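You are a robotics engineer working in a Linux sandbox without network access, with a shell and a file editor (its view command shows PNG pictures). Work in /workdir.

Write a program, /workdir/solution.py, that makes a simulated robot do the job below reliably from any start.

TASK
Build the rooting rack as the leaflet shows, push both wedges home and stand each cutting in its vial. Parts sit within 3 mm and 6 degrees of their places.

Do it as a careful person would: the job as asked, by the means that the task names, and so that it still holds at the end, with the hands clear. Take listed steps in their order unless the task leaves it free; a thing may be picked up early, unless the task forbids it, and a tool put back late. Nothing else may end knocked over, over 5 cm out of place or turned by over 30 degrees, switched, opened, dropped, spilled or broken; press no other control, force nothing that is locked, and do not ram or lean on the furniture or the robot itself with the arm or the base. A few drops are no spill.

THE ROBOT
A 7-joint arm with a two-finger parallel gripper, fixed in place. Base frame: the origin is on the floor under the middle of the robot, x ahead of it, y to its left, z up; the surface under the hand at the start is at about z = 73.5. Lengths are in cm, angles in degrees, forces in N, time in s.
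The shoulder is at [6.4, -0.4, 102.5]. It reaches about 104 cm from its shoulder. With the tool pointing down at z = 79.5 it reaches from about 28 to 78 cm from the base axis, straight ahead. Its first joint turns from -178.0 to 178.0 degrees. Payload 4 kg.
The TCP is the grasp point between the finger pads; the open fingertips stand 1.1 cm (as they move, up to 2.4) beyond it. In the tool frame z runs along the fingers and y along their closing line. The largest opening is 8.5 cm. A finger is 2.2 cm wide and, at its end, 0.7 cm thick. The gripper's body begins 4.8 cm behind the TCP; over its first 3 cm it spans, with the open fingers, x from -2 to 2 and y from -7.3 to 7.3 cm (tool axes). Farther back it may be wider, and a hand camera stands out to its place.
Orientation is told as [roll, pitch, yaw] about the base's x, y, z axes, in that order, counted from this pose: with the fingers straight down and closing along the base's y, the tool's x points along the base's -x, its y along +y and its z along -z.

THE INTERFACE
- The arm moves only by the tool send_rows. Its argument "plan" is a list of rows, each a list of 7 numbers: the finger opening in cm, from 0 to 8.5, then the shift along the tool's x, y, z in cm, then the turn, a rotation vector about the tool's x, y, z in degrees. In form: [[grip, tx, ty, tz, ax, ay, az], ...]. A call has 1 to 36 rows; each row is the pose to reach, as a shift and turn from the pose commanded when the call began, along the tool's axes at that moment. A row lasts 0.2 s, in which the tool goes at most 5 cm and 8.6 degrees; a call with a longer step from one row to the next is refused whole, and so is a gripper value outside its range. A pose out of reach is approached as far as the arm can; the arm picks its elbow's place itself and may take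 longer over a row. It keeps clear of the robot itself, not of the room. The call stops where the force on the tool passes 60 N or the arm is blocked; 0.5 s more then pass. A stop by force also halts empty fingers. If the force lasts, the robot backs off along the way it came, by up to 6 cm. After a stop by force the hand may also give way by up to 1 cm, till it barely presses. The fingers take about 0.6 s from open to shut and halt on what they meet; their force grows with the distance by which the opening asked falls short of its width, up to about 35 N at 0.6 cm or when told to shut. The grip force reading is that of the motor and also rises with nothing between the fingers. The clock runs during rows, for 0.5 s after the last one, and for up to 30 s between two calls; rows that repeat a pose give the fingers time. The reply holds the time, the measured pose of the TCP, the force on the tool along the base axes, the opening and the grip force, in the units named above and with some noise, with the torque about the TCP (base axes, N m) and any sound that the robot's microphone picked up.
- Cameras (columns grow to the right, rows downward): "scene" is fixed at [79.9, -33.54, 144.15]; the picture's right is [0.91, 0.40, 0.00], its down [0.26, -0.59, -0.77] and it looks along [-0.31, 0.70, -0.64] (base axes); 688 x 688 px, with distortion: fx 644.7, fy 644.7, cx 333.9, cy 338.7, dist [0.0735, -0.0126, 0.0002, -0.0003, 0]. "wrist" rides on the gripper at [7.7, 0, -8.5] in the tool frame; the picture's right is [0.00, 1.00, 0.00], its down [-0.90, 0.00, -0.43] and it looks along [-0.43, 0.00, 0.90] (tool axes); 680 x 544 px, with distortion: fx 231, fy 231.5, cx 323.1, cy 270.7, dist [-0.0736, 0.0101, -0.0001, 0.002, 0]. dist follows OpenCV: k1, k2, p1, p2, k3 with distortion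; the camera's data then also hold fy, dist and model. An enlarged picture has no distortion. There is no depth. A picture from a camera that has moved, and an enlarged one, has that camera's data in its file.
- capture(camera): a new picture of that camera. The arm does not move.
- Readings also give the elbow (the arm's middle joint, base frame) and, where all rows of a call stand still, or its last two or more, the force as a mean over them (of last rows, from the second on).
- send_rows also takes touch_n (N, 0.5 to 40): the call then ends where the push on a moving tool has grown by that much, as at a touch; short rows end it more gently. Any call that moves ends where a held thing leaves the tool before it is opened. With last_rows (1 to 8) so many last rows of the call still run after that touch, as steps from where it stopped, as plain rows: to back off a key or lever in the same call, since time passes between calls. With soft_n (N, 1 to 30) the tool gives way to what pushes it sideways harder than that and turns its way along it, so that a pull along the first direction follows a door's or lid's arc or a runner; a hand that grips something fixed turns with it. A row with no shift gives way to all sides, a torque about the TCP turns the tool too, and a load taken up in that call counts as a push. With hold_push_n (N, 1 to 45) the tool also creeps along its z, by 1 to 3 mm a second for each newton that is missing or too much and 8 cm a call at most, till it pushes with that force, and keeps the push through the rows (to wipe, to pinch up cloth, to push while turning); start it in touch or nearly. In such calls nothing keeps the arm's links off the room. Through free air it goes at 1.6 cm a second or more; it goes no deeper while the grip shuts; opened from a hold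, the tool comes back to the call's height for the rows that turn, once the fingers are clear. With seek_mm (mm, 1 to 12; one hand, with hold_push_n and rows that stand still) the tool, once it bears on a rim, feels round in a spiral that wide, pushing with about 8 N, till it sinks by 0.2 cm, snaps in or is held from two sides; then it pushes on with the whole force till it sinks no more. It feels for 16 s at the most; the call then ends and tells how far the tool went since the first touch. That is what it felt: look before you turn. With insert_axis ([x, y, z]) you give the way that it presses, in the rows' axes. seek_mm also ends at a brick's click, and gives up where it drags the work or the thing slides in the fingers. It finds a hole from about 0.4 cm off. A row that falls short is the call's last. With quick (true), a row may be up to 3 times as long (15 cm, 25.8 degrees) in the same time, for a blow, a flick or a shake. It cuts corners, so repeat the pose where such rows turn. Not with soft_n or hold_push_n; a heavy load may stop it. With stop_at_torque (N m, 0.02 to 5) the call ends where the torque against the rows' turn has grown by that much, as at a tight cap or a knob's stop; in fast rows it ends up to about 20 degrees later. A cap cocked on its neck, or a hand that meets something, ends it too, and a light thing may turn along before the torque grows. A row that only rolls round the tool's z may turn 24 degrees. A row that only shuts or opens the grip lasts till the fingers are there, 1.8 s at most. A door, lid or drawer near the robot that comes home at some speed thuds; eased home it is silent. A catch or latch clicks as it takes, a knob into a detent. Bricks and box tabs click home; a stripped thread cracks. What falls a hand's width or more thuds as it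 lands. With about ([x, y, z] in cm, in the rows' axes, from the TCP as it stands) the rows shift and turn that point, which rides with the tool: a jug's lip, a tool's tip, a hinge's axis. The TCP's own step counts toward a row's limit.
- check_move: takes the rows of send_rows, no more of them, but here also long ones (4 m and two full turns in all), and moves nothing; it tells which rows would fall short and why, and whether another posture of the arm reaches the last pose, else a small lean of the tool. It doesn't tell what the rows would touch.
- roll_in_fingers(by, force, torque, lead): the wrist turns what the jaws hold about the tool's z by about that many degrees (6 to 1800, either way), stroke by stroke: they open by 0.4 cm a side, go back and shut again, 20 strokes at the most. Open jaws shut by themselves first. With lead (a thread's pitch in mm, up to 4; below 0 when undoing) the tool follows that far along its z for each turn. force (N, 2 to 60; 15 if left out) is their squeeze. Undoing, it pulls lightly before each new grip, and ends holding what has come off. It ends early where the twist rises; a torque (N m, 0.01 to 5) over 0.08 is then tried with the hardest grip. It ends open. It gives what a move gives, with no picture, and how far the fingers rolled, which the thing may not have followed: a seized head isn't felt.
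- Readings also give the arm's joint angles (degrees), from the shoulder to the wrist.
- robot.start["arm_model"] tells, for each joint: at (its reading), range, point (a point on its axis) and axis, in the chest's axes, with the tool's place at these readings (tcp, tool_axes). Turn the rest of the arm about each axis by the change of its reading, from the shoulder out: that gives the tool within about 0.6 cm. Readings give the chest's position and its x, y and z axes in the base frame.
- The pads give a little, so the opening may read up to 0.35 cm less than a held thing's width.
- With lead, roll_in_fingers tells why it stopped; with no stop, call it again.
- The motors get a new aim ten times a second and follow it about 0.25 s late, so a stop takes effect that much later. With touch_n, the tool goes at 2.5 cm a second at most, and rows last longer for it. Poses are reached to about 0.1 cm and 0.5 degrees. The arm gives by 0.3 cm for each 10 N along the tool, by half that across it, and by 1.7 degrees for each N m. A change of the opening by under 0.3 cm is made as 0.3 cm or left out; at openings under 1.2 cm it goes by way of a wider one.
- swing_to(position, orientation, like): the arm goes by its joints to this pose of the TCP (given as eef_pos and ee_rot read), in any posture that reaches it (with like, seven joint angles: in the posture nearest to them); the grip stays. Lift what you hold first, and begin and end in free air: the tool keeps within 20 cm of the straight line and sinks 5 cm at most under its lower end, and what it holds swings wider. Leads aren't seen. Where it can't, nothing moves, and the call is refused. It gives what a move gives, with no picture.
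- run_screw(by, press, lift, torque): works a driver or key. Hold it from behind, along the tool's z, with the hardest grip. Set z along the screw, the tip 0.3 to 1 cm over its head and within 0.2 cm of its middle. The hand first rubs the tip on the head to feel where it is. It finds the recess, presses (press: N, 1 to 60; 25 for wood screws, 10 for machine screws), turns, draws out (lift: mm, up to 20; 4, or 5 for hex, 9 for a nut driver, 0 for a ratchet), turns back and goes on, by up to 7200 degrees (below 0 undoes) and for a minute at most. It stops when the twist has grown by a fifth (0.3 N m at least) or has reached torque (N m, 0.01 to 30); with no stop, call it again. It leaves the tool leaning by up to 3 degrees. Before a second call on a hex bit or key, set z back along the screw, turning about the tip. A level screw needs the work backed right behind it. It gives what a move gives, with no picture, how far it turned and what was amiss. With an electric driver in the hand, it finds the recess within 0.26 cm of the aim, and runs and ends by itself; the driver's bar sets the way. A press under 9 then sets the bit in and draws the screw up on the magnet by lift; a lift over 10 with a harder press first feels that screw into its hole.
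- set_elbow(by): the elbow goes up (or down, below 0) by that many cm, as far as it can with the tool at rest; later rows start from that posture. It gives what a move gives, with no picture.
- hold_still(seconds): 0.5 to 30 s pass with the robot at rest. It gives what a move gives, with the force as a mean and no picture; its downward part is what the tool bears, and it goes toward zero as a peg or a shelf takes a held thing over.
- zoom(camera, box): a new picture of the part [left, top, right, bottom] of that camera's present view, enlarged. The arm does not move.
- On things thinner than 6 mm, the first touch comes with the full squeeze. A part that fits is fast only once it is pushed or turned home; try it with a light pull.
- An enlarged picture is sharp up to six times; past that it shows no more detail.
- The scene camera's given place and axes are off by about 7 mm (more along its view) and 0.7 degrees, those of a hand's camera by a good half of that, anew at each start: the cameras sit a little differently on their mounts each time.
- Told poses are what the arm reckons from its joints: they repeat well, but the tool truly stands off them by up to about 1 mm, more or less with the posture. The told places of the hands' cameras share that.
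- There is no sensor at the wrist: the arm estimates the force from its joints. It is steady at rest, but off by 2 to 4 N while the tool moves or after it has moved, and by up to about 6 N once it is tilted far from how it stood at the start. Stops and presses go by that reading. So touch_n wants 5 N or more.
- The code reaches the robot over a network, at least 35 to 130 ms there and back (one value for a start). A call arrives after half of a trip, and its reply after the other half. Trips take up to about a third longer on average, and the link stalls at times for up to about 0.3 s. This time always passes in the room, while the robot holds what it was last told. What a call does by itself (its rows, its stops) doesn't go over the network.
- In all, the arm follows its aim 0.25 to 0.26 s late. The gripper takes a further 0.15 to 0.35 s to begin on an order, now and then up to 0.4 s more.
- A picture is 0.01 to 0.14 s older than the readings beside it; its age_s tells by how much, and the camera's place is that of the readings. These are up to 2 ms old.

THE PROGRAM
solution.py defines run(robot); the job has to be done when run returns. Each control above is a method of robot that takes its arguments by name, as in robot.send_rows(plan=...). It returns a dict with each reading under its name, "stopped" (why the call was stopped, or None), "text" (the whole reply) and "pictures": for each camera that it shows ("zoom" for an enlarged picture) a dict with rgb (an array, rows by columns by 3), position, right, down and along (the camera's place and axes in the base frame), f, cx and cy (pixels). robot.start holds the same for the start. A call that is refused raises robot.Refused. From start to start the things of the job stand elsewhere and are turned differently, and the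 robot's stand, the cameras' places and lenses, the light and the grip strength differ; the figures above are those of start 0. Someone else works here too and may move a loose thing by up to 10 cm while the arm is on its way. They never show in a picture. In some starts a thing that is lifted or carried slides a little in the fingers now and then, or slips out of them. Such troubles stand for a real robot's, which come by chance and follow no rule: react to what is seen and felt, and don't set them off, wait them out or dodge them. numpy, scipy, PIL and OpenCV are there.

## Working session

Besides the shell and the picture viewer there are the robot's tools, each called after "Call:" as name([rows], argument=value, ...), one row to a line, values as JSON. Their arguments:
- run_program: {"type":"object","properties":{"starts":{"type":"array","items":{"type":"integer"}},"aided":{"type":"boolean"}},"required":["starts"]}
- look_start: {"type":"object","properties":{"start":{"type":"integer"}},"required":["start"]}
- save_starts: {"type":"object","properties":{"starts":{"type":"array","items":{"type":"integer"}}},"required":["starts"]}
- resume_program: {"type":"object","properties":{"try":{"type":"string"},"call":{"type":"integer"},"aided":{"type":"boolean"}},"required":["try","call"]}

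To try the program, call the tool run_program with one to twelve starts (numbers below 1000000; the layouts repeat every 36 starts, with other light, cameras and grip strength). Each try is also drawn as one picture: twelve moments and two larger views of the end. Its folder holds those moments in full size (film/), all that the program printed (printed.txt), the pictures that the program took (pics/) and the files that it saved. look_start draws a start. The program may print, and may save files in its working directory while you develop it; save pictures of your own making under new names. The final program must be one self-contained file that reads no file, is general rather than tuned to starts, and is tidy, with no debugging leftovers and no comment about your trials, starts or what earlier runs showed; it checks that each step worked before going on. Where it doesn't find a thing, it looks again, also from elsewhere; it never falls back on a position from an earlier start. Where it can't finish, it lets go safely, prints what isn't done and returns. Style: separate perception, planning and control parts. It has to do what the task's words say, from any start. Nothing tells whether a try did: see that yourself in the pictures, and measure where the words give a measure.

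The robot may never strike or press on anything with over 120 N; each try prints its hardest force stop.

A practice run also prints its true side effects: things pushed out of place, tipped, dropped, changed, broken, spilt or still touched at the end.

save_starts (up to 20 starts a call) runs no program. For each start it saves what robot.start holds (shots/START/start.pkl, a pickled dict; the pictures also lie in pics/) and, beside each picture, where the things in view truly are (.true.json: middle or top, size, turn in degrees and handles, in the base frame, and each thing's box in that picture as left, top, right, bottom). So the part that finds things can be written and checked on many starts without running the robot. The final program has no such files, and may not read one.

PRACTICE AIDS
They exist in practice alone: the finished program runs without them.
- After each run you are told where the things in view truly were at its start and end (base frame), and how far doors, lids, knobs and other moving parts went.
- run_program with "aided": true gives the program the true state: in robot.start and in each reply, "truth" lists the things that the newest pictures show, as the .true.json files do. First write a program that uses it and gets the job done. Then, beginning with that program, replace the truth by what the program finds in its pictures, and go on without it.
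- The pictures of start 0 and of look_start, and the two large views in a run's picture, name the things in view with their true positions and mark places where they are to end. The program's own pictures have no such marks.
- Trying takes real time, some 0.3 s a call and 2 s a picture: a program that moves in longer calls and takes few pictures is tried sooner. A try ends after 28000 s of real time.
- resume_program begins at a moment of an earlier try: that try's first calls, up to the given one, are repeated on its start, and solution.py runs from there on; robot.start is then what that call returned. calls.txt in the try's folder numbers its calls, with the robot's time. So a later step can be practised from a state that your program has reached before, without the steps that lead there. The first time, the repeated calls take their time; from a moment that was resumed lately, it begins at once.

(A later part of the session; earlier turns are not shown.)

```bash
cd /workdir; cat src/00_geometry.py src/10_kit.py src/12_kinds.py
```

```text
"""Builds the rooting rack: cheeks, slate, top rail, wedges, vials and cuttings, in that order.

Lengths are in cm and angles in degrees. Poses are 4 x 4 matrices in the board frame: its origin
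lies on the work board under the middle of the rack, x runs along the rack to the right, y away
from the robot and z up.
"""
import itertools
from contextlib import suppress
from dataclasses import dataclass, field, replace
from functools import cached_property, lru_cache

import cv2
import numpy as np
from numpy.linalg import inv, norm
from scipy import ndimage
from scipy.sparse.csgraph import dijkstra
from scipy.spatial.transform import Rotation

# ==================================================================================================
# Geometry
# ==================================================================================================

X, Y, Z = np.eye(3)


def unit(v):
    v = np.asarray(v, float)
    return v / (norm(v, axis=-1, keepdims=True) + 1e-12)


def rigid(rotation=np.eye(3), position=(0, 0, 0)):
    pose = np.eye(4)
    pose[:3, :3], pose[:3, 3] = rotation, position
    return pose


def shift(*position):
    return rigid(position=np.ravel(position))


def turn(axis, angle):
    return rigid(Rotation.from_rotvec(unit(axis) * angle, degrees=True).as_matrix())


def twist(step):
    """The pose for a shift and a rotation vector, six numbers in all."""
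    return rigid(Rotation.from_rotvec(step[3:], degrees=True).as_matrix(), step[:3])


def untwist(pose):
    return np.r_[pose[:3, 3], Rotation.from_matrix(pose[:3, :3]).as_rotvec(degrees=True)]


def frame(position, z, x):
    """The pose with the given z axis whose x axis comes nearest to the given one."""
    z = unit(z)
    x = unit(x - z * np.dot(z, x))
    return rigid(np.c_[x, np.cross(z, x), z], position)


def apply(pose, points):
    return np.asarray(points, float) @ pose[:3, :3].T + pose[:3, 3]


def heading(angle):
    return np.array([np.cos(np.radians(angle)), np.sin(np.radians(angle)), 0.0])


def bearing(v):
    return np.degrees(np.arctan2(v[1], v[0]))


def wrapped(angle):
    return (angle + 180) % 360 - 180


def angle_between(a, b):
    return np.degrees(np.arccos(np.clip(np.dot(unit(a), unit(b)), -1, 1)))


def gap(a, b):
    """The distance and the angle between two poses."""
    step = untwist(inv(a) @ b)
    return norm(step[:3]), norm(step[3:])


class Solid:
    """A box, or a cylinder about its own z axis."""

    def __init__(self, pose, half, is_round=False):
        self.pose, self.half, self.is_round = pose, np.asarray(half, float), is_round

    def moved(self, pose):
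        return Solid(pose @ self.pose, self.half, self.is_round)

    def swollen(self, by):
        return Solid(self.pose, self.half + by, self.is_round)

    @cached_property
    def inverse(self):
        return inv(self.pose)

    def distance(self, points):
        """Signed distance of points from the surface."""
        q = np.abs(apply(self.inverse, points))
        if self.is_round:
            out = np.stack([np.hypot(q[..., 0], q[..., 1]), q[..., 2]], -1) - self.half[1:]
        else:
            out = q - self.half
        return norm(np.maximum(out, 0), axis=-1) + np.minimum(out.max(-1), 0)

    def hides(self, eye, points):
        """Which of the points (one to a row) lie behind this solid as seen from the eye."""
        rays, to_centre = points - eye, self.pose[:3, 3] - eye
        hidden = (np.maximum(rays @ to_centre, 0) ** 2 >= np.einsum("ij,ij->i", rays, rays)
                  * (to_centre @ to_centre - self.half @ self.half))
        origin, half = apply(self.inverse, eye), self.half - 0.03
        ray = rays[hidden] @ self.inverse[:3, :3].T + 1e-9
        a, b = (-half - origin) / ray, (half - origin) / ray
        enter, leave = np.minimum(a, b).max(1), np.maximum(a, b).min(1)
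        if self.is_round:
            square = (ray[:, :2] ** 2).sum(1)
            nearest = -(ray[:, :2] @ origin[:2]) / square
            room = nearest ** 2 - (origin[:2] @ origin[:2] - half[0] ** 2) / square
            chord = np.where(room > 0, np.sqrt(np.abs(room)), -1)
            enter, leave = np.maximum(enter, nearest - chord), np.minimum(leave, nearest + chord)
        hidden[hidden] = (enter < leave) & (enter < 1) & (leave > 0)
        return hidden

    def skin(self, spacing):
        """Points spread over the surface."""
        ticks = [np.linspace(-h, h, int(np.ceil(2 * h / spacing)) + 1) for h in self.half]
        if self.is_round:
            count = max(6, int(2 * np.pi * self.half[0] / spacing) + 1)
            ring = self.half[0] * heading_fan(count)
            points = np.vstack([ring + z * Z for z in ticks[2]] + [ticks[2][[0, -1], None] * Z])
        else:
            points = np.stack(np.meshgrid(*ticks), -1).reshape(-1, 3)
            points = points[(np.abs(points) > self.half - 1e-6).any(1)]
        return apply(self.pose, points)


def heading_fan(count):
    return np.array([heading(a) for a in np.arange(count) * 360 / count])


def moved(solids, pose):
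    return [solid.moved(pose) for solid in solids]


def distance_from(solids, points):
    return np.min([solid.distance(points) for solid in solids], 0)


def box(x, y, z):
    """A box between the given (low, high) bounds."""
    bounds = np.array([x, y, z], float)
    return Solid(shift(bounds.mean(1)), np.abs(bounds[:, 1] - bounds[:, 0]) / 2)


def post(radius, z, x=0.0, y=0.0):
    return Solid(shift(x, y, np.mean(z)), (radius, radius, (z[1] - z[0]) / 2), True)


def span(half):
    return -half, half


PIECE = 7  # points to a piece of edge


def line(a, b, length=1.2):
    """A straight edge cut into pieces of about the given length, without its very ends."""
    a, b = np.asarray(a, float), np.asarray(b, float)
    count, end = max(1, round(norm(b - a) / length)), min(0.2, 0.15 / norm(b - a))
    return a + np.linspace(end, 1 - end, count * PIECE).reshape(count, PIECE, 1) * (b - a)


def circle(radius, z, x=0.0, y=0.0, count=12):
    return (radius * heading_fan(count * PIECE) + (x, y, z)).reshape(count, PIECE, 3)


def outline(corners, length=1.2):
    return np.vstack([line(a, b, length) for a, b in zip(corners, np.roll(corners, -1, 0))])


def rectangle(x, y, z, length=1.2):
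    corners = [(x[0], y[0], z), (x[1], y[0], z), (x[1], y[1], z), (x[0], y[1], z)]
    return outline(np.array(corners), length)


def prism(corners, half_depth, length=1.2):
    """The edges of a flat figure extruded to both sides by the vector half_depth."""
    corners = np.array(corners, float)
    return np.vstack([outline(corners + half_depth, length), outline(corners - half_depth, length)]
                     + [line(c - half_depth, c + half_depth, length) for c in corners])


@dataclass
class Shape:
    """A rigid thing in its own frame."""
    edges: np.ndarray                            # pieces of its sharp edges
    solids: list                                 # the room that it takes up
    rods: list = field(default_factory=list)     # (radius, from z, to z) of its round sides
    opaque: list = None                          # the solids that hide things; all, if not given

    def __post_init__(self):
        self.opaque = self.solids if self.opaque is None else self.opaque
        self.skin = np.vstack([solid.skin(0.7) for solid in self.solids])

    def pieces(self, eye):
        """The edges and, as seen from the eye, the contours of the round sides."""
        pieces, away = [self.edges], norm(eye[:2])
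        for radius, low, high in self.rods:
            if away > 1.2 * radius:
                for side in span(np.degrees(np.arccos(radius / away))):
                    foot = radius * heading(bearing(eye) + side)
                    pieces.append(line(foot + low * Z, foot + high * Z, 0.7))
        return np.vstack(pieces)


# ==================================================================================================
# The kit and the hand
# ==================================================================================================

BOARD_HEIGHT = 74.4                    # over the floor, roughly; it is measured at the start
BOARD_X, BOARD_Y, TABLE_Z = (-44, 44), (-23.5, 9), -0.9
BASE_TOP, RAIL_SEAT, RAIL_TOP, SOCKET_FLOOR = 2.0, 8.0, 9.0, 0.8
MORTISE_X, SOCKETS_X, SLOT_Y = 13.8, (-9.6, -3.2, 3.2, 9.6), -3.5
VIAL_RADIUS, VIAL_LENGTH = 1.4, 11.0
RINGS = list(itertools.product((-31.0, -23.5), (-7.5, -16.0)))
TUBES = list(itertools.product((23.5, 32.0), (-7.5, -16.0)))
CHEEK_RESTS = (shift(-22.5, 1.5, 1.36), shift(22.5, 1.5, 1.36))
SLATE_REST, RAIL_REST = shift(-33.5, 2.5, 0.4), shift(0, -17.5, 1.2)


def pierced_top(half_width, z):
    """The top edges that the base and the rail share: outline, mortises and round holes."""
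    return np.vstack([rectangle(span(17), span(half_width), z, 2.0)]
                     + [rectangle((x - 0.64, x + 0.64), span(1.64), z) for x in span(MORTISE_X)]
                     + [circle(1.46, z, x, count=10) for x in SOCKETS_X])


def mirrored(half_profile):
    return [(0, y, z) for y, z in half_profile] + [(0, -y, z) for y, z in half_profile[::-1]]


BASE = Shape(np.vstack([pierced_top(4.5, BASE_TOP),
                        rectangle(span(4.54), (SLOT_Y - 0.29, SLOT_Y + 0.29), BASE_TOP)]),
             [box(span(17), span(4.5), (0, BASE_TOP))])
FIXTURES = Shape(
    np.vstack([circle(r, 1.2, x, y, 8) for x, y in RINGS for r in (1.48, 2.0)]
              + [circle(r, 5.4, x, y, 8) for x, y in TUBES for r in (1.1, 1.7)]),
    [post(2.0, (0, 1.2), x, y) for x, y in RINGS] + [post(1.7, (0, 5.4), x, y) for x, y in TUBES]
    + [box((x - 1.7, x + 1.7), (-1.3, 4.3), (0, 1.2)) for x in span(22.5)]
    + [box((-39.05, -27.95), (1.3, 3.7), (0, 1.2))]
    + [box((x - 0.5, x + 0.5), (-20.7, -14.3), (0, 1.2)) for x in span(6.4)])

# A cheek's origin is amid its lower shoulders, a cutting's under its collar, the others' underneath.
CHEEK = Shape(
    np.vstack([prism(mirrored([(2.67, 0.03), (2.67, 5.97)]), 0.57 * X, 0.9),
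               prism(mirrored([(1.6, -1), (1.6, 0)]), 0.6 * X, 0.6),
               prism(mirrored([(1.6, 6), (1.6, 8.6)]), 0.6 * X, 0.6),
               prism(mirrored([(0.64, 7), (0.64, 7.86)]), 0.6 * X, 0.6),
               rectangle(span(0.45), span(1.45), 8.75, 0.6)]),
    [box(span(0.6), span(2.7), (0, 6)), box(span(0.6), span(1.6), (-1.15, 8.75))],
    opaque=[box(span(0.58), span(2.68), (0.02, 5.98)), box(span(0.6), span(1.6), (-1, 8.6))])
SLATE = Shape(prism([(-4.5, 0, 0), (4.5, 0, 0), (4.5, 0, 4), (-4.5, 0, 4)], 0.25 * Y, 0.9),
              [box(span(4.5), span(0.25), (0, 4))])
RAIL = Shape(np.vstack([pierced_top(2.5, 1.0), rectangle(span(17), span(2.5), 0.0, 2.0)]),
             [box(span(17), span(2.5), (0, 1))])
WEDGE = Shape(prism([(-2.2, 0, 0), (2.1, 0, 0), (2.1, 0, 0.8), (-0.4, 0, 0.8), (-0.4, 0, 2),
                     (-2.2, 0, 2)], 0.6 * Y, 0.6),
              [box((-2.2, -0.4), span(0.6), (0, 2)), box(span(2.2), span(0.6), (0, 0.8))])
VIAL = Shape(np.vstack([circle(1.4, VIAL_LENGTH), circle(1.14, VIAL_LENGTH), circle(1.13, 0.5)]),
             [post(VIAL_RADIUS, (0, VIAL_LENGTH))],
             [(VIAL_RADIUS, 0.2, VIAL_LENGTH), (1.13, 0.5, VIAL_LENGTH)], [])
CORK = [post(1.45, (0, 1.3)), post(1.35, (1.2, 1.4)), post(1.05, (-0.9, 0))]
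STEM = post(0.2, (-5, 5.2))
LEAF_FAN = [box(span(2.2), span(0.7), (3.2, 6.0)), box(span(1.2), span(0.7), (6.0, 7.9))]
CUTTING = Shape(
    np.vstack([circle(r, z) for r, z in ((1.35, 1.4), (1.45, 1.3), (1.45, 0), (0.93, -1))]),
    [*CORK, STEM, *LEAF_FAN],
    [(1.45, 0, 1.3), (1.05, -0.88, 0), (0.2, -4.8, -1), (0.2, 1.4, 3.0)], [*CORK, STEM])
LEAFLET = Shape(rectangle(span(21), (0, 29.7), 0.0, 2.5), [box(span(21), (-0.5, 29.7), (-0.8, 0))])
LEAFLET_LEAN = shift(0, 0, -0.3) @ turn(X, 60)

PAD_LENGTH = 3.75
FINGERS_DOWN = np.diag([-1.0, 1.0, -1.0])   # the tool's axes at zero roll, pitch and yaw


def fingertip(opening):
    """How far the fingertips stand beyond the TCP; the fingers swing on links."""
    return np.sqrt(5.715 ** 2 - (opening / 2 - 0.52) ** 2) - 3.28


def link(a, b, half_width, half_thickness):
    a, b = np.array(a, float), np.array(b, float)
    return Solid(frame((a + b) / 2, b - a, X), (half_width, half_thickness, norm(b - a) / 2 + 0.5))


@lru_cache(maxsize=None)
def hand_solids(opening):
    """The hand in the tool frame, pads first."""
    tip, half = fingertip(opening), opening / 2
    crank = np.interp(opening, (0, 4, 8.5), (5.7, 6.3, 6.3)), -6.3 - 0.29 * opening
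    finger = [box(span(1.1), (half, half + 0.7), (tip - PAD_LENGTH, tip)),
              box(span(0.75), (half + 0.7, half + 1.35), (tip - 4.2, tip - 0.65)),
              box(span(1.4), (half + 0.15, half + 2.5), (tip - 5.6, tip - 3.9)),
              link((0, half + 2.5, tip - 5), (0, *crank), 1.7, 0.65),
              link((0, half + 0.75, tip - 4.6), (0, 1.27, -7.9), 1.95, 0.6),
              link((0, 3.5, -8.6), (0, *crank), 0.6, 0.8)]
    return [part.moved(turn(Z, side)) for part in finger for side in (0, 180)] + [
        box(span(1.5), span(2.6), (-7, -4.8)), box(span(1.5), span(4.2), (-10.2, -6.8)),
        post(3.8, (-24, -10.1)), box((-5.7, -3.4), span(1.4), (-12.5, -8.2)),
        box((3.5, 8), span(4.8), (-17.7, -13.9)), box((3.5, 7), span(0.7), (-13.3, -10.2)),
        box((6.2, 9.9), span(1.4), (-11.7, -8.1))]


@lru_cache(maxsize=None)
def hand_skin(opening):
    return np.vstack([solid.skin(0.6 if k < 4 else 1.5)
                      for k, solid in enumerate(hand_solids(opening))])


@dataclass
class Pinch:
    """A place on a part where two opposite faces can be gripped."""
    centre: tuple
    across: np.ndarray
    width: float
    depths: tuple       # how far past the centre the fingertips may reach, best first
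    cost: float = 0.0


@dataclass(eq=False)
class Kind:
    """A sort of part: its shape, its colours, how it comes to rest and where it can be held."""
    name: str
    shape: Shape
    colours: list       # (colour, the solids of that colour)
    rests: list         # poses on level ground, up to a shift and a turn about the vertical
    pinches: list
    turns: int = 1      # so many turns about its own z axis look alike; 0 for any
    slack: tuple = 0, 0  # how far it strays from such a rest: height, tilt
    give: float = 0.0   # by how much it may yield to the fingers


def lying(axis, angle, height):
    return shift(0, 0, height) @ turn(axis, angle)


def all_round(z, width, depths, cost=0.0):
    return [Pinch((0, 0, z), heading(angle), width, depths, cost) for angle in range(0, 180, 15)]


CHEEKS = Kind("cheek", CHEEK, [("wood", CHEEK.solids)], [lying(Y, 90, 0.6)],
              [Pinch((0, 0, 6.4), X, 1.2, (1.2,)), Pinch((0, 0, 7.8), Y, 3.2, (1.3, 0.5), 1.0),
               Pinch((0, 0, 5.0), Y, 5.4, (1.0, 0.3, -0.2), 1.5)], 2)
SLATES = Kind("slate", SLATE, [("slate", [SLATE.solids[0].swollen(0.2)])],
              [lying(X, -90, 0.25), lying(X, 90, 0.25)],
              [Pinch((x, 0, 3.0), Y, 0.5, (1.1,), 0.3 * abs(x)) for x in (0, -2, 2)])
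RAILS = Kind("top rail", RAIL, [("wood", RAIL.solids)], [np.eye(4)],
             [Pinch((x, 0, 0.5), Y, 5.0, (0.9, 0.3), 0.4 * abs(x)) for x in (0, -2, 2)], 2)
WEDGES = Kind("wedge", WEDGE, [("walnut", WEDGE.solids)],
              [np.eye(4), lying(X, 90, 0.6), lying(X, -90, 0.6), lying(Y, -90, 2.2)],
              [Pinch((-1.75, 0, 1.2), Y, 1.2, (0.8, 0.4, 0.0)),
               *(Pinch((x, 0, 0.6), Y, 1.2, (0.3, 0.0), 2.0) for x in (-1, 0, 1, 1.8)),
               Pinch((0, 0, 0.7), X, 4.4, (0.35, 0.0), 3.0),
               Pinch((-1.3, 0, 1), Z, 2.0, (0.2, -0.42), 2.0),
               Pinch((-1.0, 0, 1), Z, 2.0, (0.2, -0.2), 2.0)])
VIALS = Kind("vial", VIAL, [("glass", VIAL.solids)], [np.eye(4), lying(X, 90, VIAL_RADIUS)],
             all_round(9.8, 2.8, (1.1, 0.5)) + all_round(6.5, 2.8, (1.0, 0.5), 2.0), 0)
CUTTINGS = {
    colour: Kind(f"{colour} cutting", CUTTING, [(colour, LEAF_FAN), ("wood", CORK)],
                 [lying(X, 96, 1.55)],
                 all_round(1.3, 2.9, (0.7, 0.4))
                 + [Pinch((x, 0, 0.2), Z, 2.4, (-0.35,), 3.0 + abs(x)) for x in (0, -0.5, 0.5)],
                 0, (0.15, 8), 0.6)
    for colour in ("purple", "green", "red", "yellow")}


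@dataclass(eq=False)
class Part:
    kind: Kind
    pose: np.ndarray = None     # None while its whereabouts are unknown
    fitted: bool = False        # whether it is in its place in the rack
    hints: tuple = ()           # poses near which it may be, while it is lost

    def lose(self):
        self.pose, self.hints = None, (self.pose,)

    @property
    def solids(self):
        return [] if self.pose is None else moved(self.kind.shape.solids, self.pose)

    @property
    def hiders(self):
        return [] if self.pose is None else moved(self.kind.shape.opaque, self.pose)

    @property
    def points(self):
        return apply(self.pose, self.kind.shape.skin)


@dataclass
class Seat:
    """A place in the rack."""
    name: str
    kind: Kind
    pose: np.ndarray
    entry: np.ndarray           # from where the part is let go back to where it starts to go in
    mouths: list                # the points to watch as it goes in, in the part's frame
    short: tuple = 0, 0, 0      # from its place to where it is let go, if it is pressed home after
    part: Part = None           # the part that sits in it

    def poses(self, base):
        count = self.kind.turns or 24
        return np.array([base @ self.pose @ turn(Z, 360 * k / count) for k in range(count)])

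    def goals(self, base):
        return self.poses(base @ shift(self.short))

    def miss(self, base, pose):
        """How far the middle of a part at this pose is from its place, and how far it is turned."""
        middle = self.kind.shape.skin.mean(0) * Z
        distance = norm(apply(pose, middle) - apply(base @ self.pose, middle))
        if self.kind.turns:
            return distance, min(gap(goal, pose)[1] for goal in self.poses(base))
        return distance, angle_between(pose[:3, 2], Z)

    def takes(self, base, pose):
        distance, angle = self.miss(base, pose)
        return distance < 0.35 + 1.25 * norm(self.short) and angle < 6


def rack_seats(leaf_order):
    """The rack's places in the leaflet's order."""
    sides = (("left", -1), ("right", 1))
    return [
        *(Seat(f"{name} cheek", CHEEKS, shift(side * MORTISE_X, 0, BASE_TOP), 1.15 * Z, [2 * Z])
          for name, side in sides),
        Seat("slate", SLATES, shift(0, SLOT_Y, SOCKET_FLOOR), (BASE_TOP - SOCKET_FLOOR) * Z, [2 * Z]),
        Seat("top rail", RAILS, shift(0, 0, RAIL_SEAT), 2.75 * Z,
             [x * X + 2 * Z for x in span(MORTISE_X)]),
        *(Seat(f"{name} wedge", WEDGES, shift(side * 14.0, 0, RAIL_TOP) @ turn(Z, 90 + 90 * side),
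               0.8 * side * X, [-X], (1.8 * side, 0, -0.04)) for name, side in sides),
        *(Seat(f"vial {k + 1}", VIALS, shift(x, 0, SOCKET_FLOOR), (RAIL_TOP - SOCKET_FLOOR) * Z,
               [11 * Z]) for k, x in enumerate(SOCKETS_X)),
        *(Seat(f"{colour} cutting", CUTTINGS[colour], shift(x, 0, SOCKET_FLOOR + VIAL_LENGTH),
               4.8 * Z, [Z]) for colour, x in zip(leaf_order, SOCKETS_X))]


ABOVE_VIALS = 12.5  # the height at which the hand passes over everything loose
BLANKET = box(span(70), (-70, 32), (-5, ABOVE_VIALS - 2.8))
OFF_TABLE = [box(span(70), (-60, -26.2), span(30)), box((52, 70), span(60), span(30)),
             box((-70, -52), span(60), span(30))]


class Bench:
    """What is known of the things on the table."""

    GROUND = [box(BOARD_X, BOARD_Y, (-3, 0)), box(span(70), (-25, 70), (-5, TABLE_Z))]
    FENCE = [box(span(5), (-30, 70), (-5, 90)).moved(shift(x, 0, 0)) for x in span(74)]

    def __init__(self):
        self.base, self.leaflet, self.reference = np.eye(4), None, None
        self.parts = [*(Part(CHEEKS, rest) for rest in CHEEK_RESTS), Part(SLATES, SLATE_REST),
                      Part(RAILS, RAIL_REST), *map(Part, [WEDGES] * 2 + [VIALS] * 4),
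                      *map(Part, CUTTINGS.values())]

    def loose(self, *kinds):
        return [part for part in self.parts if not part.fitted and (not kinds or part.kind in kinds)]

    def known(self, *kinds):
        return [part for part in self.loose(*kinds) if part.pose is not None]

    def fitted(self, *kinds):
        return [part for part in self.parts if part.fitted and (not kinds or part.kind in kinds)]

    def lost(self):
        """The parts to look for, the plainest to see first."""
        return sorted((part for part in self.parts if part.pose is None),
                      key=lambda part: (part.kind is VIALS, part.kind is WEDGES))

    def accept(self, seat, part):
        part.pose = min(seat.poses(self.base), key=lambda pose: gap(pose, part.pose)[1])
        part.fitted, seat.part = True, part

    def rack(self, *without):
        return [*moved(BASE.solids, self.base),
                *(solid for part in self.fitted() if part not in without for solid in part.solids)]

    def rack_top(self):
        """The parts into which the next part goes, as one shape."""
        pieces = [(part.kind.shape, part.pose) for part in self.fitted(CHEEKS, RAILS, VIALS)]
        pieces += [] if self.fitted(RAILS) else [(BASE, self.base)]
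        return Shape(np.vstack([apply(pose, shape.edges) for shape, pose in pieces]),
                     [solid for shape, pose in pieces for solid in moved(shape.opaque, pose)])

    def move_rack(self, by):
        self.base = by @ self.base
        for part in self.fitted():
            part.pose = by @ part.pose

    def clutter(self, *without):
        """Everything else that stands about; glass, which topples, gets a wider berth."""
        return [*self.FENCE, *FIXTURES.solids, *moved(LEAFLET.solids, self.leaflet),
                *(solid.swollen(0.4 * (part.kind is VIALS)) for part in self.loose()
                  if part not in without for solid in part.solids)]

    def solids(self, *without):
        return [*self.GROUND, *self.rack(*without), *self.clutter(*without)]

    def obstacles(self, *without):
        """What a travelling hand avoids; loose things may have been moved to anywhere."""
        return [BLANKET, *self.solids(*without)]

    def hiders(self, *without):
        return [*moved(BASE.solids, self.base), *FIXTURES.solids,
                *(solid for part in self.parts if part not in without for solid in part.hiders)]
```

```bash
cd /workdir; cat src/20_fitting.py src/22_board.py src/24_finding.py src/26_leaflet.py
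```

```text
# ==================================================================================================
# Perception: pictures and edge fitting
# ==================================================================================================

class View:
    """A picture with its camera, and the hand as it stood then."""

    def __init__(self, picture, camera, reading):
        self.rgb = np.asarray(picture["rgb"], np.float32)
        self.size = np.array(self.rgb.shape[1::-1])
        self.focal = np.array([picture["f"], picture.get("fy", picture["f"])])
        self.centre = np.array([picture["cx"], picture["cy"]]) - 0.5
        self.distortion = picture.get("dist", np.zeros(5))
        axes = Rotation.from_matrix(np.c_[picture["right"], picture["down"], picture["along"]])
        self.told = rigid(axes.as_matrix(), picture["position"]), told_tool(reading)
        self.name, self.opening = camera, round(reading["grip_width"], 1)
        self.camera, self.tool = self.told

    def locate(self, board, mount_error):
        """Puts the view into the board frame."""
        self.camera, self.tool = inv(board) @ self.told[0] @ mount_error, inv(board) @ self.told[1]
        return self

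    def silhouette(self, solids):
        mask = np.zeros(self.rgb.shape[:2], np.uint8)
        for solid in solids:
            local = apply(inv(self.camera), solid.skin(1.5))
            local = local[(local[:, 2] > 1) & (norm(local[:, :2], axis=1) < 2.3 * local[:, 2])]
            if len(local):
                cv2.fillConvexPoly(mask, cv2.convexHull(np.int32(np.rint(self.pixels(local)))), 1)
        return mask

    @property
    def eye(self):
        return self.camera[:3, 3]

    def pixels(self, local):
        """Where points given in the camera's axes appear."""
        k1, k2, p1, p2, k3 = self.distortion
        xy = np.clip(local[..., :2] / np.maximum(local[..., 2:], 1e-3), -2.5, 2.5)
        x, y = xy[..., 0], xy[..., 1]
        r2 = x * x + y * y
        radial = 1 + r2 * (k1 + r2 * (k2 + r2 * k3))
        return np.stack([x * radial + 2 * p1 * x * y + p2 * (r2 + 2 * x * x),
                         y * radial + 2 * p2 * x * y + p1 * (r2 + 2 * y * y)],
                        -1) * self.focal + self.centre

    def project(self, points):
        return self.pixels(apply(inv(self.camera), points))

    def shows(self, points, hiders=()):
        """Which points lie inside the picture, and neither behind the hand nor behind a hider."""
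        local = apply(inv(self.camera), points)
        uv = self.pixels(local)
        seen = (local[..., 2] > 2) & (uv > 3).all(-1) & (uv < self.size - 4).all(-1)
        hand = hand_solids(self.opening)[:-4 if self.name == "wrist" else None]
        for solid in [*(solid.swollen(0.08) for solid in moved(hand, self.tool)), *hiders]:
            seen[seen] = ~solid.hides(self.eye, points[seen])
        return seen


def told_tool(reading):
    rotation = Rotation.from_euler("xyz", reading["ee_rot"], degrees=True).as_matrix()
    return rigid(rotation @ FINGERS_DOWN, reading["eef_pos"])


def sample(image, uv):
    """The image's values at the given pixels."""
    flat = np.asarray(uv, np.float32).reshape(-1, 2)
    padded = np.resize(flat, (-(-len(flat) // 1024), 1024, 2))
    values = cv2.remap(image, padded, None, cv2.INTER_LINEAR, borderMode=cv2.BORDER_REPLICATE)
    return values.reshape(padded.size // 2, -1)[:len(flat)].reshape(uv.shape[:-1] + image.shape[2:])


def visible_pieces(view, shape, pose, hiders=()):
    """The pieces of a shape's edges that a view shows in full."""
    pieces = shape.pieces(apply(inv(pose), view.eye))
    probes = apply(pose, pieces[:, ::3])
    seen = view.shows(probes, [*hiders, *moved(shape.opaque, pose)]).all(1)
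    ends = view.project(probes)
    return pieces[seen & (norm(ends[:, 0] - ends[:, -1], axis=1) > 1.5)]


REACH = 40      # samples to either side of a model edge
CONTRAST = 7.0  # grey levels of an edge that is just plain to see


def scan_edges(view, curves, x, spread):
    """Looks for the picture's edges across each model piece.

    Gives how each piece moves with the parameters and, for each place across it, where the nearest
    edge is and how plain; all in samples, whose size in pixels comes last.
    """
    uv = view.pixels(curves(x))
    normal = unit(np.gradient(uv, axis=1)[..., ::-1] * (1, -1))
    rate = np.stack([((view.pixels(curves(x + step)) - uv) * normal).sum(-1).mean(1) / 1e-3
                     for step in 1e-3 * np.eye(len(x))], 1)
    size = np.maximum(0.6, 2.5 * norm(rate * spread, axis=1) / REACH)
    across = size[:, None, None] * np.arange(-REACH, REACH + 1)
    profile = sample(view.rgb, uv[:, :, None] + normal[:, :, None] * across[..., None]).mean(1)
    slope = 3.0 * norm(ndimage.gaussian_filter1d(profile, 1.5, axis=1, order=1), axis=2)
    before, after = np.roll(slope, 1, 1), np.roll(slope, -1, 1)
    peak = ((slope > before) & (slope >= after) & (slope > 0.5 * CONTRAST)
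            & (slope > 0.3 * ndimage.maximum_filter1d(slope, 11, axis=1)))
    peak[:, [0, -1]], slope[:, [0, -1]] = True, 0
    place = np.arange(-REACH, REACH + 1) + np.clip(
        0.5 * (before - after) / (before - 2 * slope + after - 1e-9), -0.5, 0.5)
    nearest = tuple(ndimage.distance_transform_edt(~peak, (1e3, 1), False, True))
    plain = slope ** 2 / (slope ** 2 + CONTRAST ** 2)
    return rate / size[:, None], place[nearest], plain[nearest], size


def align(sightings, spread, guesses=120, rounds=3, trust=3.0):
    """Finds the parameters that lay model edges on the pictures' edges.

    A sighting is a view and a function from the parameters to edge pieces in that camera's axes.
    The parameters are expected within about their spread of zero; the more trust in that, the less
    they follow weak evidence. Gives them, and the share of the pieces that an edge supports.
    """
    spread, random = np.asarray(spread, float), np.random.default_rng(0)
    x, support = np.zeros(len(spread)), 0.0
    for narrow in 0.3 ** np.arange(rounds):
        scans = [scan_edges(view, curves, x, spread * narrow)
                 for view, curves in sightings]
        rate, place, plain, _ = (np.concatenate(column) for column in zip(*scans))
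        rows, prior = np.arange(len(rate)), np.diag(trust / spread ** 2)
        moments = (rate[:, :, None] * rate[:, None, :]).reshape(len(rate), -1)
        steps = random.normal(size=(guesses if narrow == 1 else 12, len(x))) * spread * narrow
        steps[0] = 0
        for width in (7, 5, 4, 3, 2, 1.6, 1.6, 1.6):
            offset = steps @ rate.T
            at = np.clip(np.rint(offset).astype(int) + REACH, 0, 2 * REACH)
            miss = place[rows, at] - offset
            weight = plain[rows, at] * np.exp(-0.5 * (miss / width) ** 2)
            stiffness = (weight @ moments).reshape(-1, len(x), len(x)) + prior
            pull = (weight * miss) @ rate - (x + steps) @ prior
            steps += np.linalg.solve(stiffness, pull[..., None])[..., 0]
        best = np.argmax(weight.sum(1) - 0.5 * (((x + steps) / spread) ** 2).sum(1))
        x, support = x + steps[best], weight[best].mean()
    return x, support


def fit_pose(views, shape, pose, spread, hiders=(), axes=None, **search):
    """Refines a shape's pose; gives it with its support, which is NaN if too little is in view.

    The spread is the expected error along and about the axes of the pose `axes`, which by default
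    is the shape's own. A zero holds that freedom still.
    """
    axes, spread = pose if axes is None else axes, np.asarray(spread, float)
    free = np.eye(6)[spread > 0]

    def posed(x):
        return axes @ twist(x @ free) @ inv(axes) @ pose

    def sighting(view, pieces):
        return view, lambda x: apply(inv(view.camera) @ posed(x), pieces)

    shown = [(view, visible_pieces(view, shape, pose, hiders)) for view in views]
    sightings = [sighting(view, pieces) for view, pieces in shown if len(pieces)]
    if sum(len(pieces) for _, pieces in shown) < 8:
        return pose, np.nan
    x, support = align(sightings, spread[spread > 0], **search)
    return posed(x), support


def best_fit(fits):
    """The first of several (pose, support), unless a later one is clearly better."""
    return max(enumerate(fits), key=lambda fit: np.nan_to_num(fit[1][1]) - 0.06 * bool(fit[0]))[1]


# ==================================================================================================
# Perception: the work board and the wrist camera's true mount
# ==================================================================================================

def greenness(rgb):
    """A hue measure that shade leaves alone: high on the board and on glass, low on wood."""
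    return np.log((rgb[..., 1] + 6) / (rgb[..., 0] + 6))


def ground_grid(x, y, z, cell):
    xs, ys = np.arange(x[0], x[1] + 1e-6, cell), np.arange(y[0], y[1] + 1e-6, cell)
    return np.stack([*np.meshgrid(xs, ys), np.full((len(ys), len(xs)), float(z))], -1)


def guess_board(views):
    """The board's rough pose in the robot's frame, from its pattern of green and wood."""
    cell, best = 0.8, (-np.inf, None)
    ground = ground_grid((-60, 140), (-130, 130), BOARD_HEIGHT + 1, cell)
    maps = []
    for view in views:
        seen, hue = view.shows(ground), sample(greenness(view.rgb), view.project(ground))
        local = [cv2.blur(np.float32(a), (21, 21)) for a in (hue * seen, seen)]
        maps.append(np.clip(hue - local[0] / (local[1] + 1e-3), -0.12, 0.12) * seen)
    evidence, patch = np.float32(sum(maps)), ground_grid(span(52), span(52), 0.5, cell)
    wood = [*BASE.solids, box(span(17), (-20, -15), (0, 2)), *FIXTURES.solids]
    plan = np.where(box(BOARD_X, BOARD_Y, span(2)).distance(patch) < 0, 1.0, -1.0)
    plan[np.min([solid.distance(patch) for solid in wood], 0) < 0] = -1.0
    plan = np.float32(plan - cv2.blur(plan, (21, 21)))
    middle = (len(plan) - 1) / 2
    for yaw in range(0, 360, 2):
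        spin = cv2.getRotationMatrix2D((middle, middle), -yaw, 1)
        match = cv2.filter2D(evidence, -1, cv2.warpAffine(plan, spin, plan.shape))
        match[ground @ heading(yaw + 90) < 30] = -np.inf  # the rack faces the robot
        at = np.unravel_index(np.argmax(match), match.shape)
        if match[at] > best[0]:
            best = match[at], shift(*ground[at][:2], BOARD_HEIGHT) @ turn(Z, yaw)
    return best[1]


LANDMARKS = Shape(np.vstack([BASE.edges, FIXTURES.edges, apply(RAIL_REST, pierced_top(2.5, 1.0))]),
                  [*BASE.solids, *FIXTURES.solids, RAIL.solids[0].moved(RAIL_REST),
                   *(s.moved(rest) for rest in CHEEK_RESTS for s in CHEEK.solids)])


def calibrate(views):
    """Fits the board's pose and the camera's mount at once, to wrist views from all round.

    Gives the correction to either, and the support.
    """
    def corrections(x):
        return twist(np.r_[x[:3], 0, 0, x[3]]), twist(x[4:])

    def sighting(view, pieces):
        def curves(x):
            board, mount = corrections(x)
            return apply(inv(view.camera @ mount) @ board, pieces)
        return view, curves

    shown = [(view, visible_pieces(view, LANDMARKS, np.eye(4))) for view in views]
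    x, support = align([sighting(view, pieces) for view, pieces in shown if len(pieces)],
                       [0.4] * 10, guesses=30, rounds=4)
    return *corrections(x), support


def scene_mount(views):
    """The correction to the scene camera's pose."""
    seen, _ = fit_pose(views, LANDMARKS, np.eye(4), (0.9, 0.9, 0.9, 0.6, 0.6, 0.6), rounds=4)
    return inv(seen @ views[0].camera) @ views[0].camera


# ==================================================================================================
# Perception: finding loose parts
# ==================================================================================================

# Ranges of log(green / red), log(blue / green) and log(brightness), all relative to the board.
PALETTE = {"purple": ((-0.8, -0.08), (0.24, 2), (-2, 1)),
           "green": ((0.22, 2), (-2, -0.12), (-2, 1)),
           "red": ((-3, -0.52), (-0.2, 1), (-2, 1)),
           "yellow": ((-0.16, 0.12), (-3, -0.42), (-1, 1)),
           "wood": ((-0.42, -0.14), (-0.6, -0.13), (-0.8, 1)),
           "walnut": ((-0.45, -0.12), (-0.17, 0.18), (-2, -0.12)),
           "slate": ((-0.14, 0.04), (0.06, 0.26), (-2, -0.2))}
BOARD_TILES = [box((x - 0.2, x + 11.2), (y - 0.2, y + 11), (-0.1, 0))
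               for x in range(*BOARD_X, 11) for y in np.linspace(*BOARD_Y, 3, endpoint=False)]
LEVELS, CELL = (0.4, 1.0, 1.6, 4.0, 7.0, 10.0), 0.4


def board_colour(views):
    ground = ground_grid(BOARD_X, BOARD_Y, 0, 1.5).reshape(-1, 3)
    return np.median(np.vstack([sample(view.rgb, view.project(ground))[
        view.shows(ground, LANDMARKS.solids)] for view in views]), 0)


def colour_map(view, colour, reference):
    """How much each pixel is of the colour, from 0 to 1."""
    light = np.log((cv2.GaussianBlur(view.rgb, (0, 0), 0.7) + 4) / (reference + 4), dtype=np.float32)
    hues = light[..., 1] - light[..., 0], light[..., 2] - light[..., 1], light.max(2)
    if colour == "glass":  # a streak that is greener than what lies behind it
        behind = cv2.morphologyEx(hues[0], cv2.MORPH_OPEN, np.ones((51, 51)))
        board = view.silhouette(BOARD_TILES) > view.silhouette([BASE.solids[0].swollen(-0.1)])
        behind[board] = np.maximum(behind[board], 0)
        return np.clip((hues[0] - behind - 0.03) / 0.05, 0, 1) * (hues[0] < 0.3) * (hues[1] > -0.2)
    inside = [np.minimum(hue - low, high - hue) for hue, (low, high) in zip(hues, PALETTE[colour])]
    share = np.clip(0.5 + np.min(inside, 0) / 0.06, 0, 1)
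    return np.maximum(share, hues[2] < -1.1) if colour == "walnut" else share  # black in the shade


def ground_height(points):
    return np.where(box(BOARD_X, BOARD_Y, span(99)).distance(points) < 0, 0.0, TABLE_Z)


class Finder:
    """Finds parts in several views: their colours vote for places, their edges settle the pose."""

    def __init__(self, views, reference, hiders):
        self.views, self.reference = views, reference
        self.tall = [solid for solid in hiders if solid.pose[2, 3] > 2]
        self.ground = ground_grid((-56, 56), (-28, 28), 0, CELL)
        self.ground[..., 2] = ground_height(self.ground)
        self.maps, self.sights, self.layers = {}, {}, {}

    def colour_maps(self, colour):
        if colour not in self.maps:
            self.maps[colour] = [colour_map(view, colour, self.reference) for view in self.views]
        return self.maps[colour]

    def layer(self, colour, level):
        """For each place at a height over the ground, the share of views that show the colour."""
        points = self.ground + level * Z
        if level not in self.sights:
            self.sights[level] = [
                (view.project(points),
                 view.shows(points, self.tall) * np.maximum(0, unit(view.eye - points)[..., 2]))
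                for view in self.views]
        if (colour, level) not in self.layers:
            pixels, weights = zip(*self.sights[level])
            votes = sum(weight * sample(image, uv)
                        for image, uv, weight in zip(self.colour_maps(colour), pixels, weights))
            self.layers[colour, level] = np.float32(votes / (sum(weights) + 0.2))
        return self.layers[colour, level]

    def votes(self, kind, rest, taken):
        """How well the colours agree with the kind resting like this, at each place."""
        reach = CELL * np.ceil((np.abs(apply(rest, kind.shape.skin)[:, :2]).max() + 1.5) / CELL)
        patch, shares = ground_grid(span(reach), span(reach), 0, CELL), []
        for colour, solids in kind.colours:
            depth = np.stack([distance_from(moved(solids, rest), patch + z * Z) for z in LEVELS])
            inside = depth < 0
            around = (depth > 0.4) & (depth < 1.2) & inside.any((1, 2), keepdims=True)
            kernels = np.float32(inside / inside.sum() - 0.7 * around / around.sum())
            shares.append(sum(cv2.filter2D(self.layer(colour, z) * ~taken(z), -1, kernel)
                              for z, kernel in zip(LEVELS, kernels) if kernel.any()))
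        return np.prod(np.maximum(shares, 0), 0) ** (1 / len(shares))

    def guesses(self, kind, solids):
        """The poses with most votes, in room that the solids leave free."""
        @lru_cache
        def taken(level):
            points = (self.ground + level * Z).reshape(-1, 1, 3)
            return clearance(points, solids, 0.3).reshape(self.ground.shape[:2]) < 0.2

        best = []
        for rest in kind.rests:
            found, alike = [], kind.turns == 0 and rest[2, 2] > 0.9
            for yaw in [0] if alike else range(0, 360, 12):
                votes = self.votes(kind, turn(Z, yaw) @ rest, taken)
                for _ in range(5 if alike else 1):
                    at = np.unravel_index(np.argmax(votes), votes.shape)
                    found.append((votes[at], shift(self.ground[at]) @ turn(Z, yaw) @ rest))
                    votes[norm(self.ground - self.ground[at], axis=2) < 1.2] = 0
            best += sorted(found, key=lambda guess: -guess[0])[:12 // len(kind.rests)]
        return [guess for guess in best if guess[0] > 0.06]

    def find(self, kind, solids, hiders):
        """The likeliest pose of one more part of the kind, and how sure that is."""
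        best = None, 0.0
        for votes, pose in self.guesses(kind, solids):
            pose, support = settle_pose(self.views, kind, pose, 0.35, 6, hiders)
            if support * votes ** 0.25 > best[1]:
                best = pose, support * votes ** 0.25
        return best

    def discount(self, colour, solids):
        """Keeps what is known to be there from voting for something else."""
        for view, image in zip(self.views, self.colour_maps(colour)):
            image[view.silhouette([solid.swollen(0.2) for solid in solids]) > 0] *= 0.3
        self.layers = {key: layer for key, layer in self.layers.items() if key[0] != colour}


def settle_pose(views, kind, pose, reach, yaw, hiders):
    """Fits a resting part that is expected within a reach and a yaw of the given pose."""
    (height, tilt), axis = kind.slack, pose[:3, 2]
    upright = abs(axis[2]) > 0.9
    axes = frame((pose @ kind.shape.solids[0].pose)[:3, 3], Z, pose[:3, 0] if upright else axis)
    spread = np.array([reach, reach, height, tilt, tilt, yaw], float)
    if kind.turns == 0:
        spread[5 if upright else 3] = 0
    return fit_pose(views, kind.shape, pose, spread, hiders, axes, guesses=40)


def colour_share(views, part, reference, hiders):
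    """How much of the place where a part should be shows its colour; NaN if that is out of view."""
    colour, solids = part.kind.colours[0]
    points = apply(part.pose, np.vstack([solid.swollen(-0.3 * solid.half).skin(0.4) for solid in solids]))
    shares = np.concatenate([sample(colour_map(view, colour, reference), view.project(points))[
        view.shows(points, hiders)] for view in views])
    return shares.mean() if len(shares) > 0.6 * len(points) else np.nan


# ==================================================================================================
# Perception: the leaflet
# ==================================================================================================

LEAF_HUES = {"purple": (-0.3, 0.45), "green": (0.45, -0.4), "red": (-0.8, 0), "yellow": (0, -0.8)}


def find_leaflet(views, reference):
    """The leaflet's pose, from where its lower rim parts paper from table, and the support."""
    def rim(margin):
        return np.array([(x, -margin, 0) for x in range(-20, 21, 4)]
                        + [(x, y, 0) for x in span(21 + margin) for y in range(1, 14, 3)])

    poses = np.array([shift(x, y, 0) @ turn(Z, yaw) @ LEAFLET_LEAN for x, y, yaw in
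                      itertools.product(range(-20, 21), range(9, 24), range(-30, 31, 3))])
    inside, outside, votes = carried(poses, rim(-0.8)), carried(poses, rim(0.9)), 0
    for view in views:
        wood = colour_map(view, "wood", reference)
        contrast = sample(wood, view.project(outside)) - sample(wood, view.project(inside))
        votes += (contrast * view.shows(inside) * view.shows(outside)).sum(1)
    pose = poses[np.argmax(votes)]
    return fit_pose(views, LEAFLET, pose, (0.6, 0.6, 0.1, 0.5, 0, 1.5),
                    axes=frame(pose[:3, 3], Z, pose[:3, 0]))


def read_leaflet(views, leaflet):
    """The leaves' colours from left to right in the drawing of the finished rack; None if unclear."""
    band = ground_grid(span(6), (6.6, 8.6), 0, 0.08)
    points = apply(leaflet, band)
    votes = {colour: np.zeros(band.shape[1]) for colour in LEAF_HUES}
    for view in views:
        if view.shows(points).all():
            light = np.log(sample(view.rgb, view.project(points)) + 4)
            hue = np.diff(light - np.percentile(light, 80, axis=(0, 1)), axis=2)
            for colour, expected in LEAF_HUES.items():
                likeness = np.maximum(0, unit(hue) @ unit(expected) - 0.85)
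                votes[colour] += (likeness * (hue ** 2).sum(2)).sum(0)
    places = {colour: band[0, np.argmax(ndimage.gaussian_filter1d(vote, 5)), 0]
              for colour, vote in votes.items()}
    order = sorted(places, key=places.get)
    steps = np.diff([places[colour] for colour in order])
    return order if steps.min() > max(1.0, 0.5 * steps.max()) else None
```

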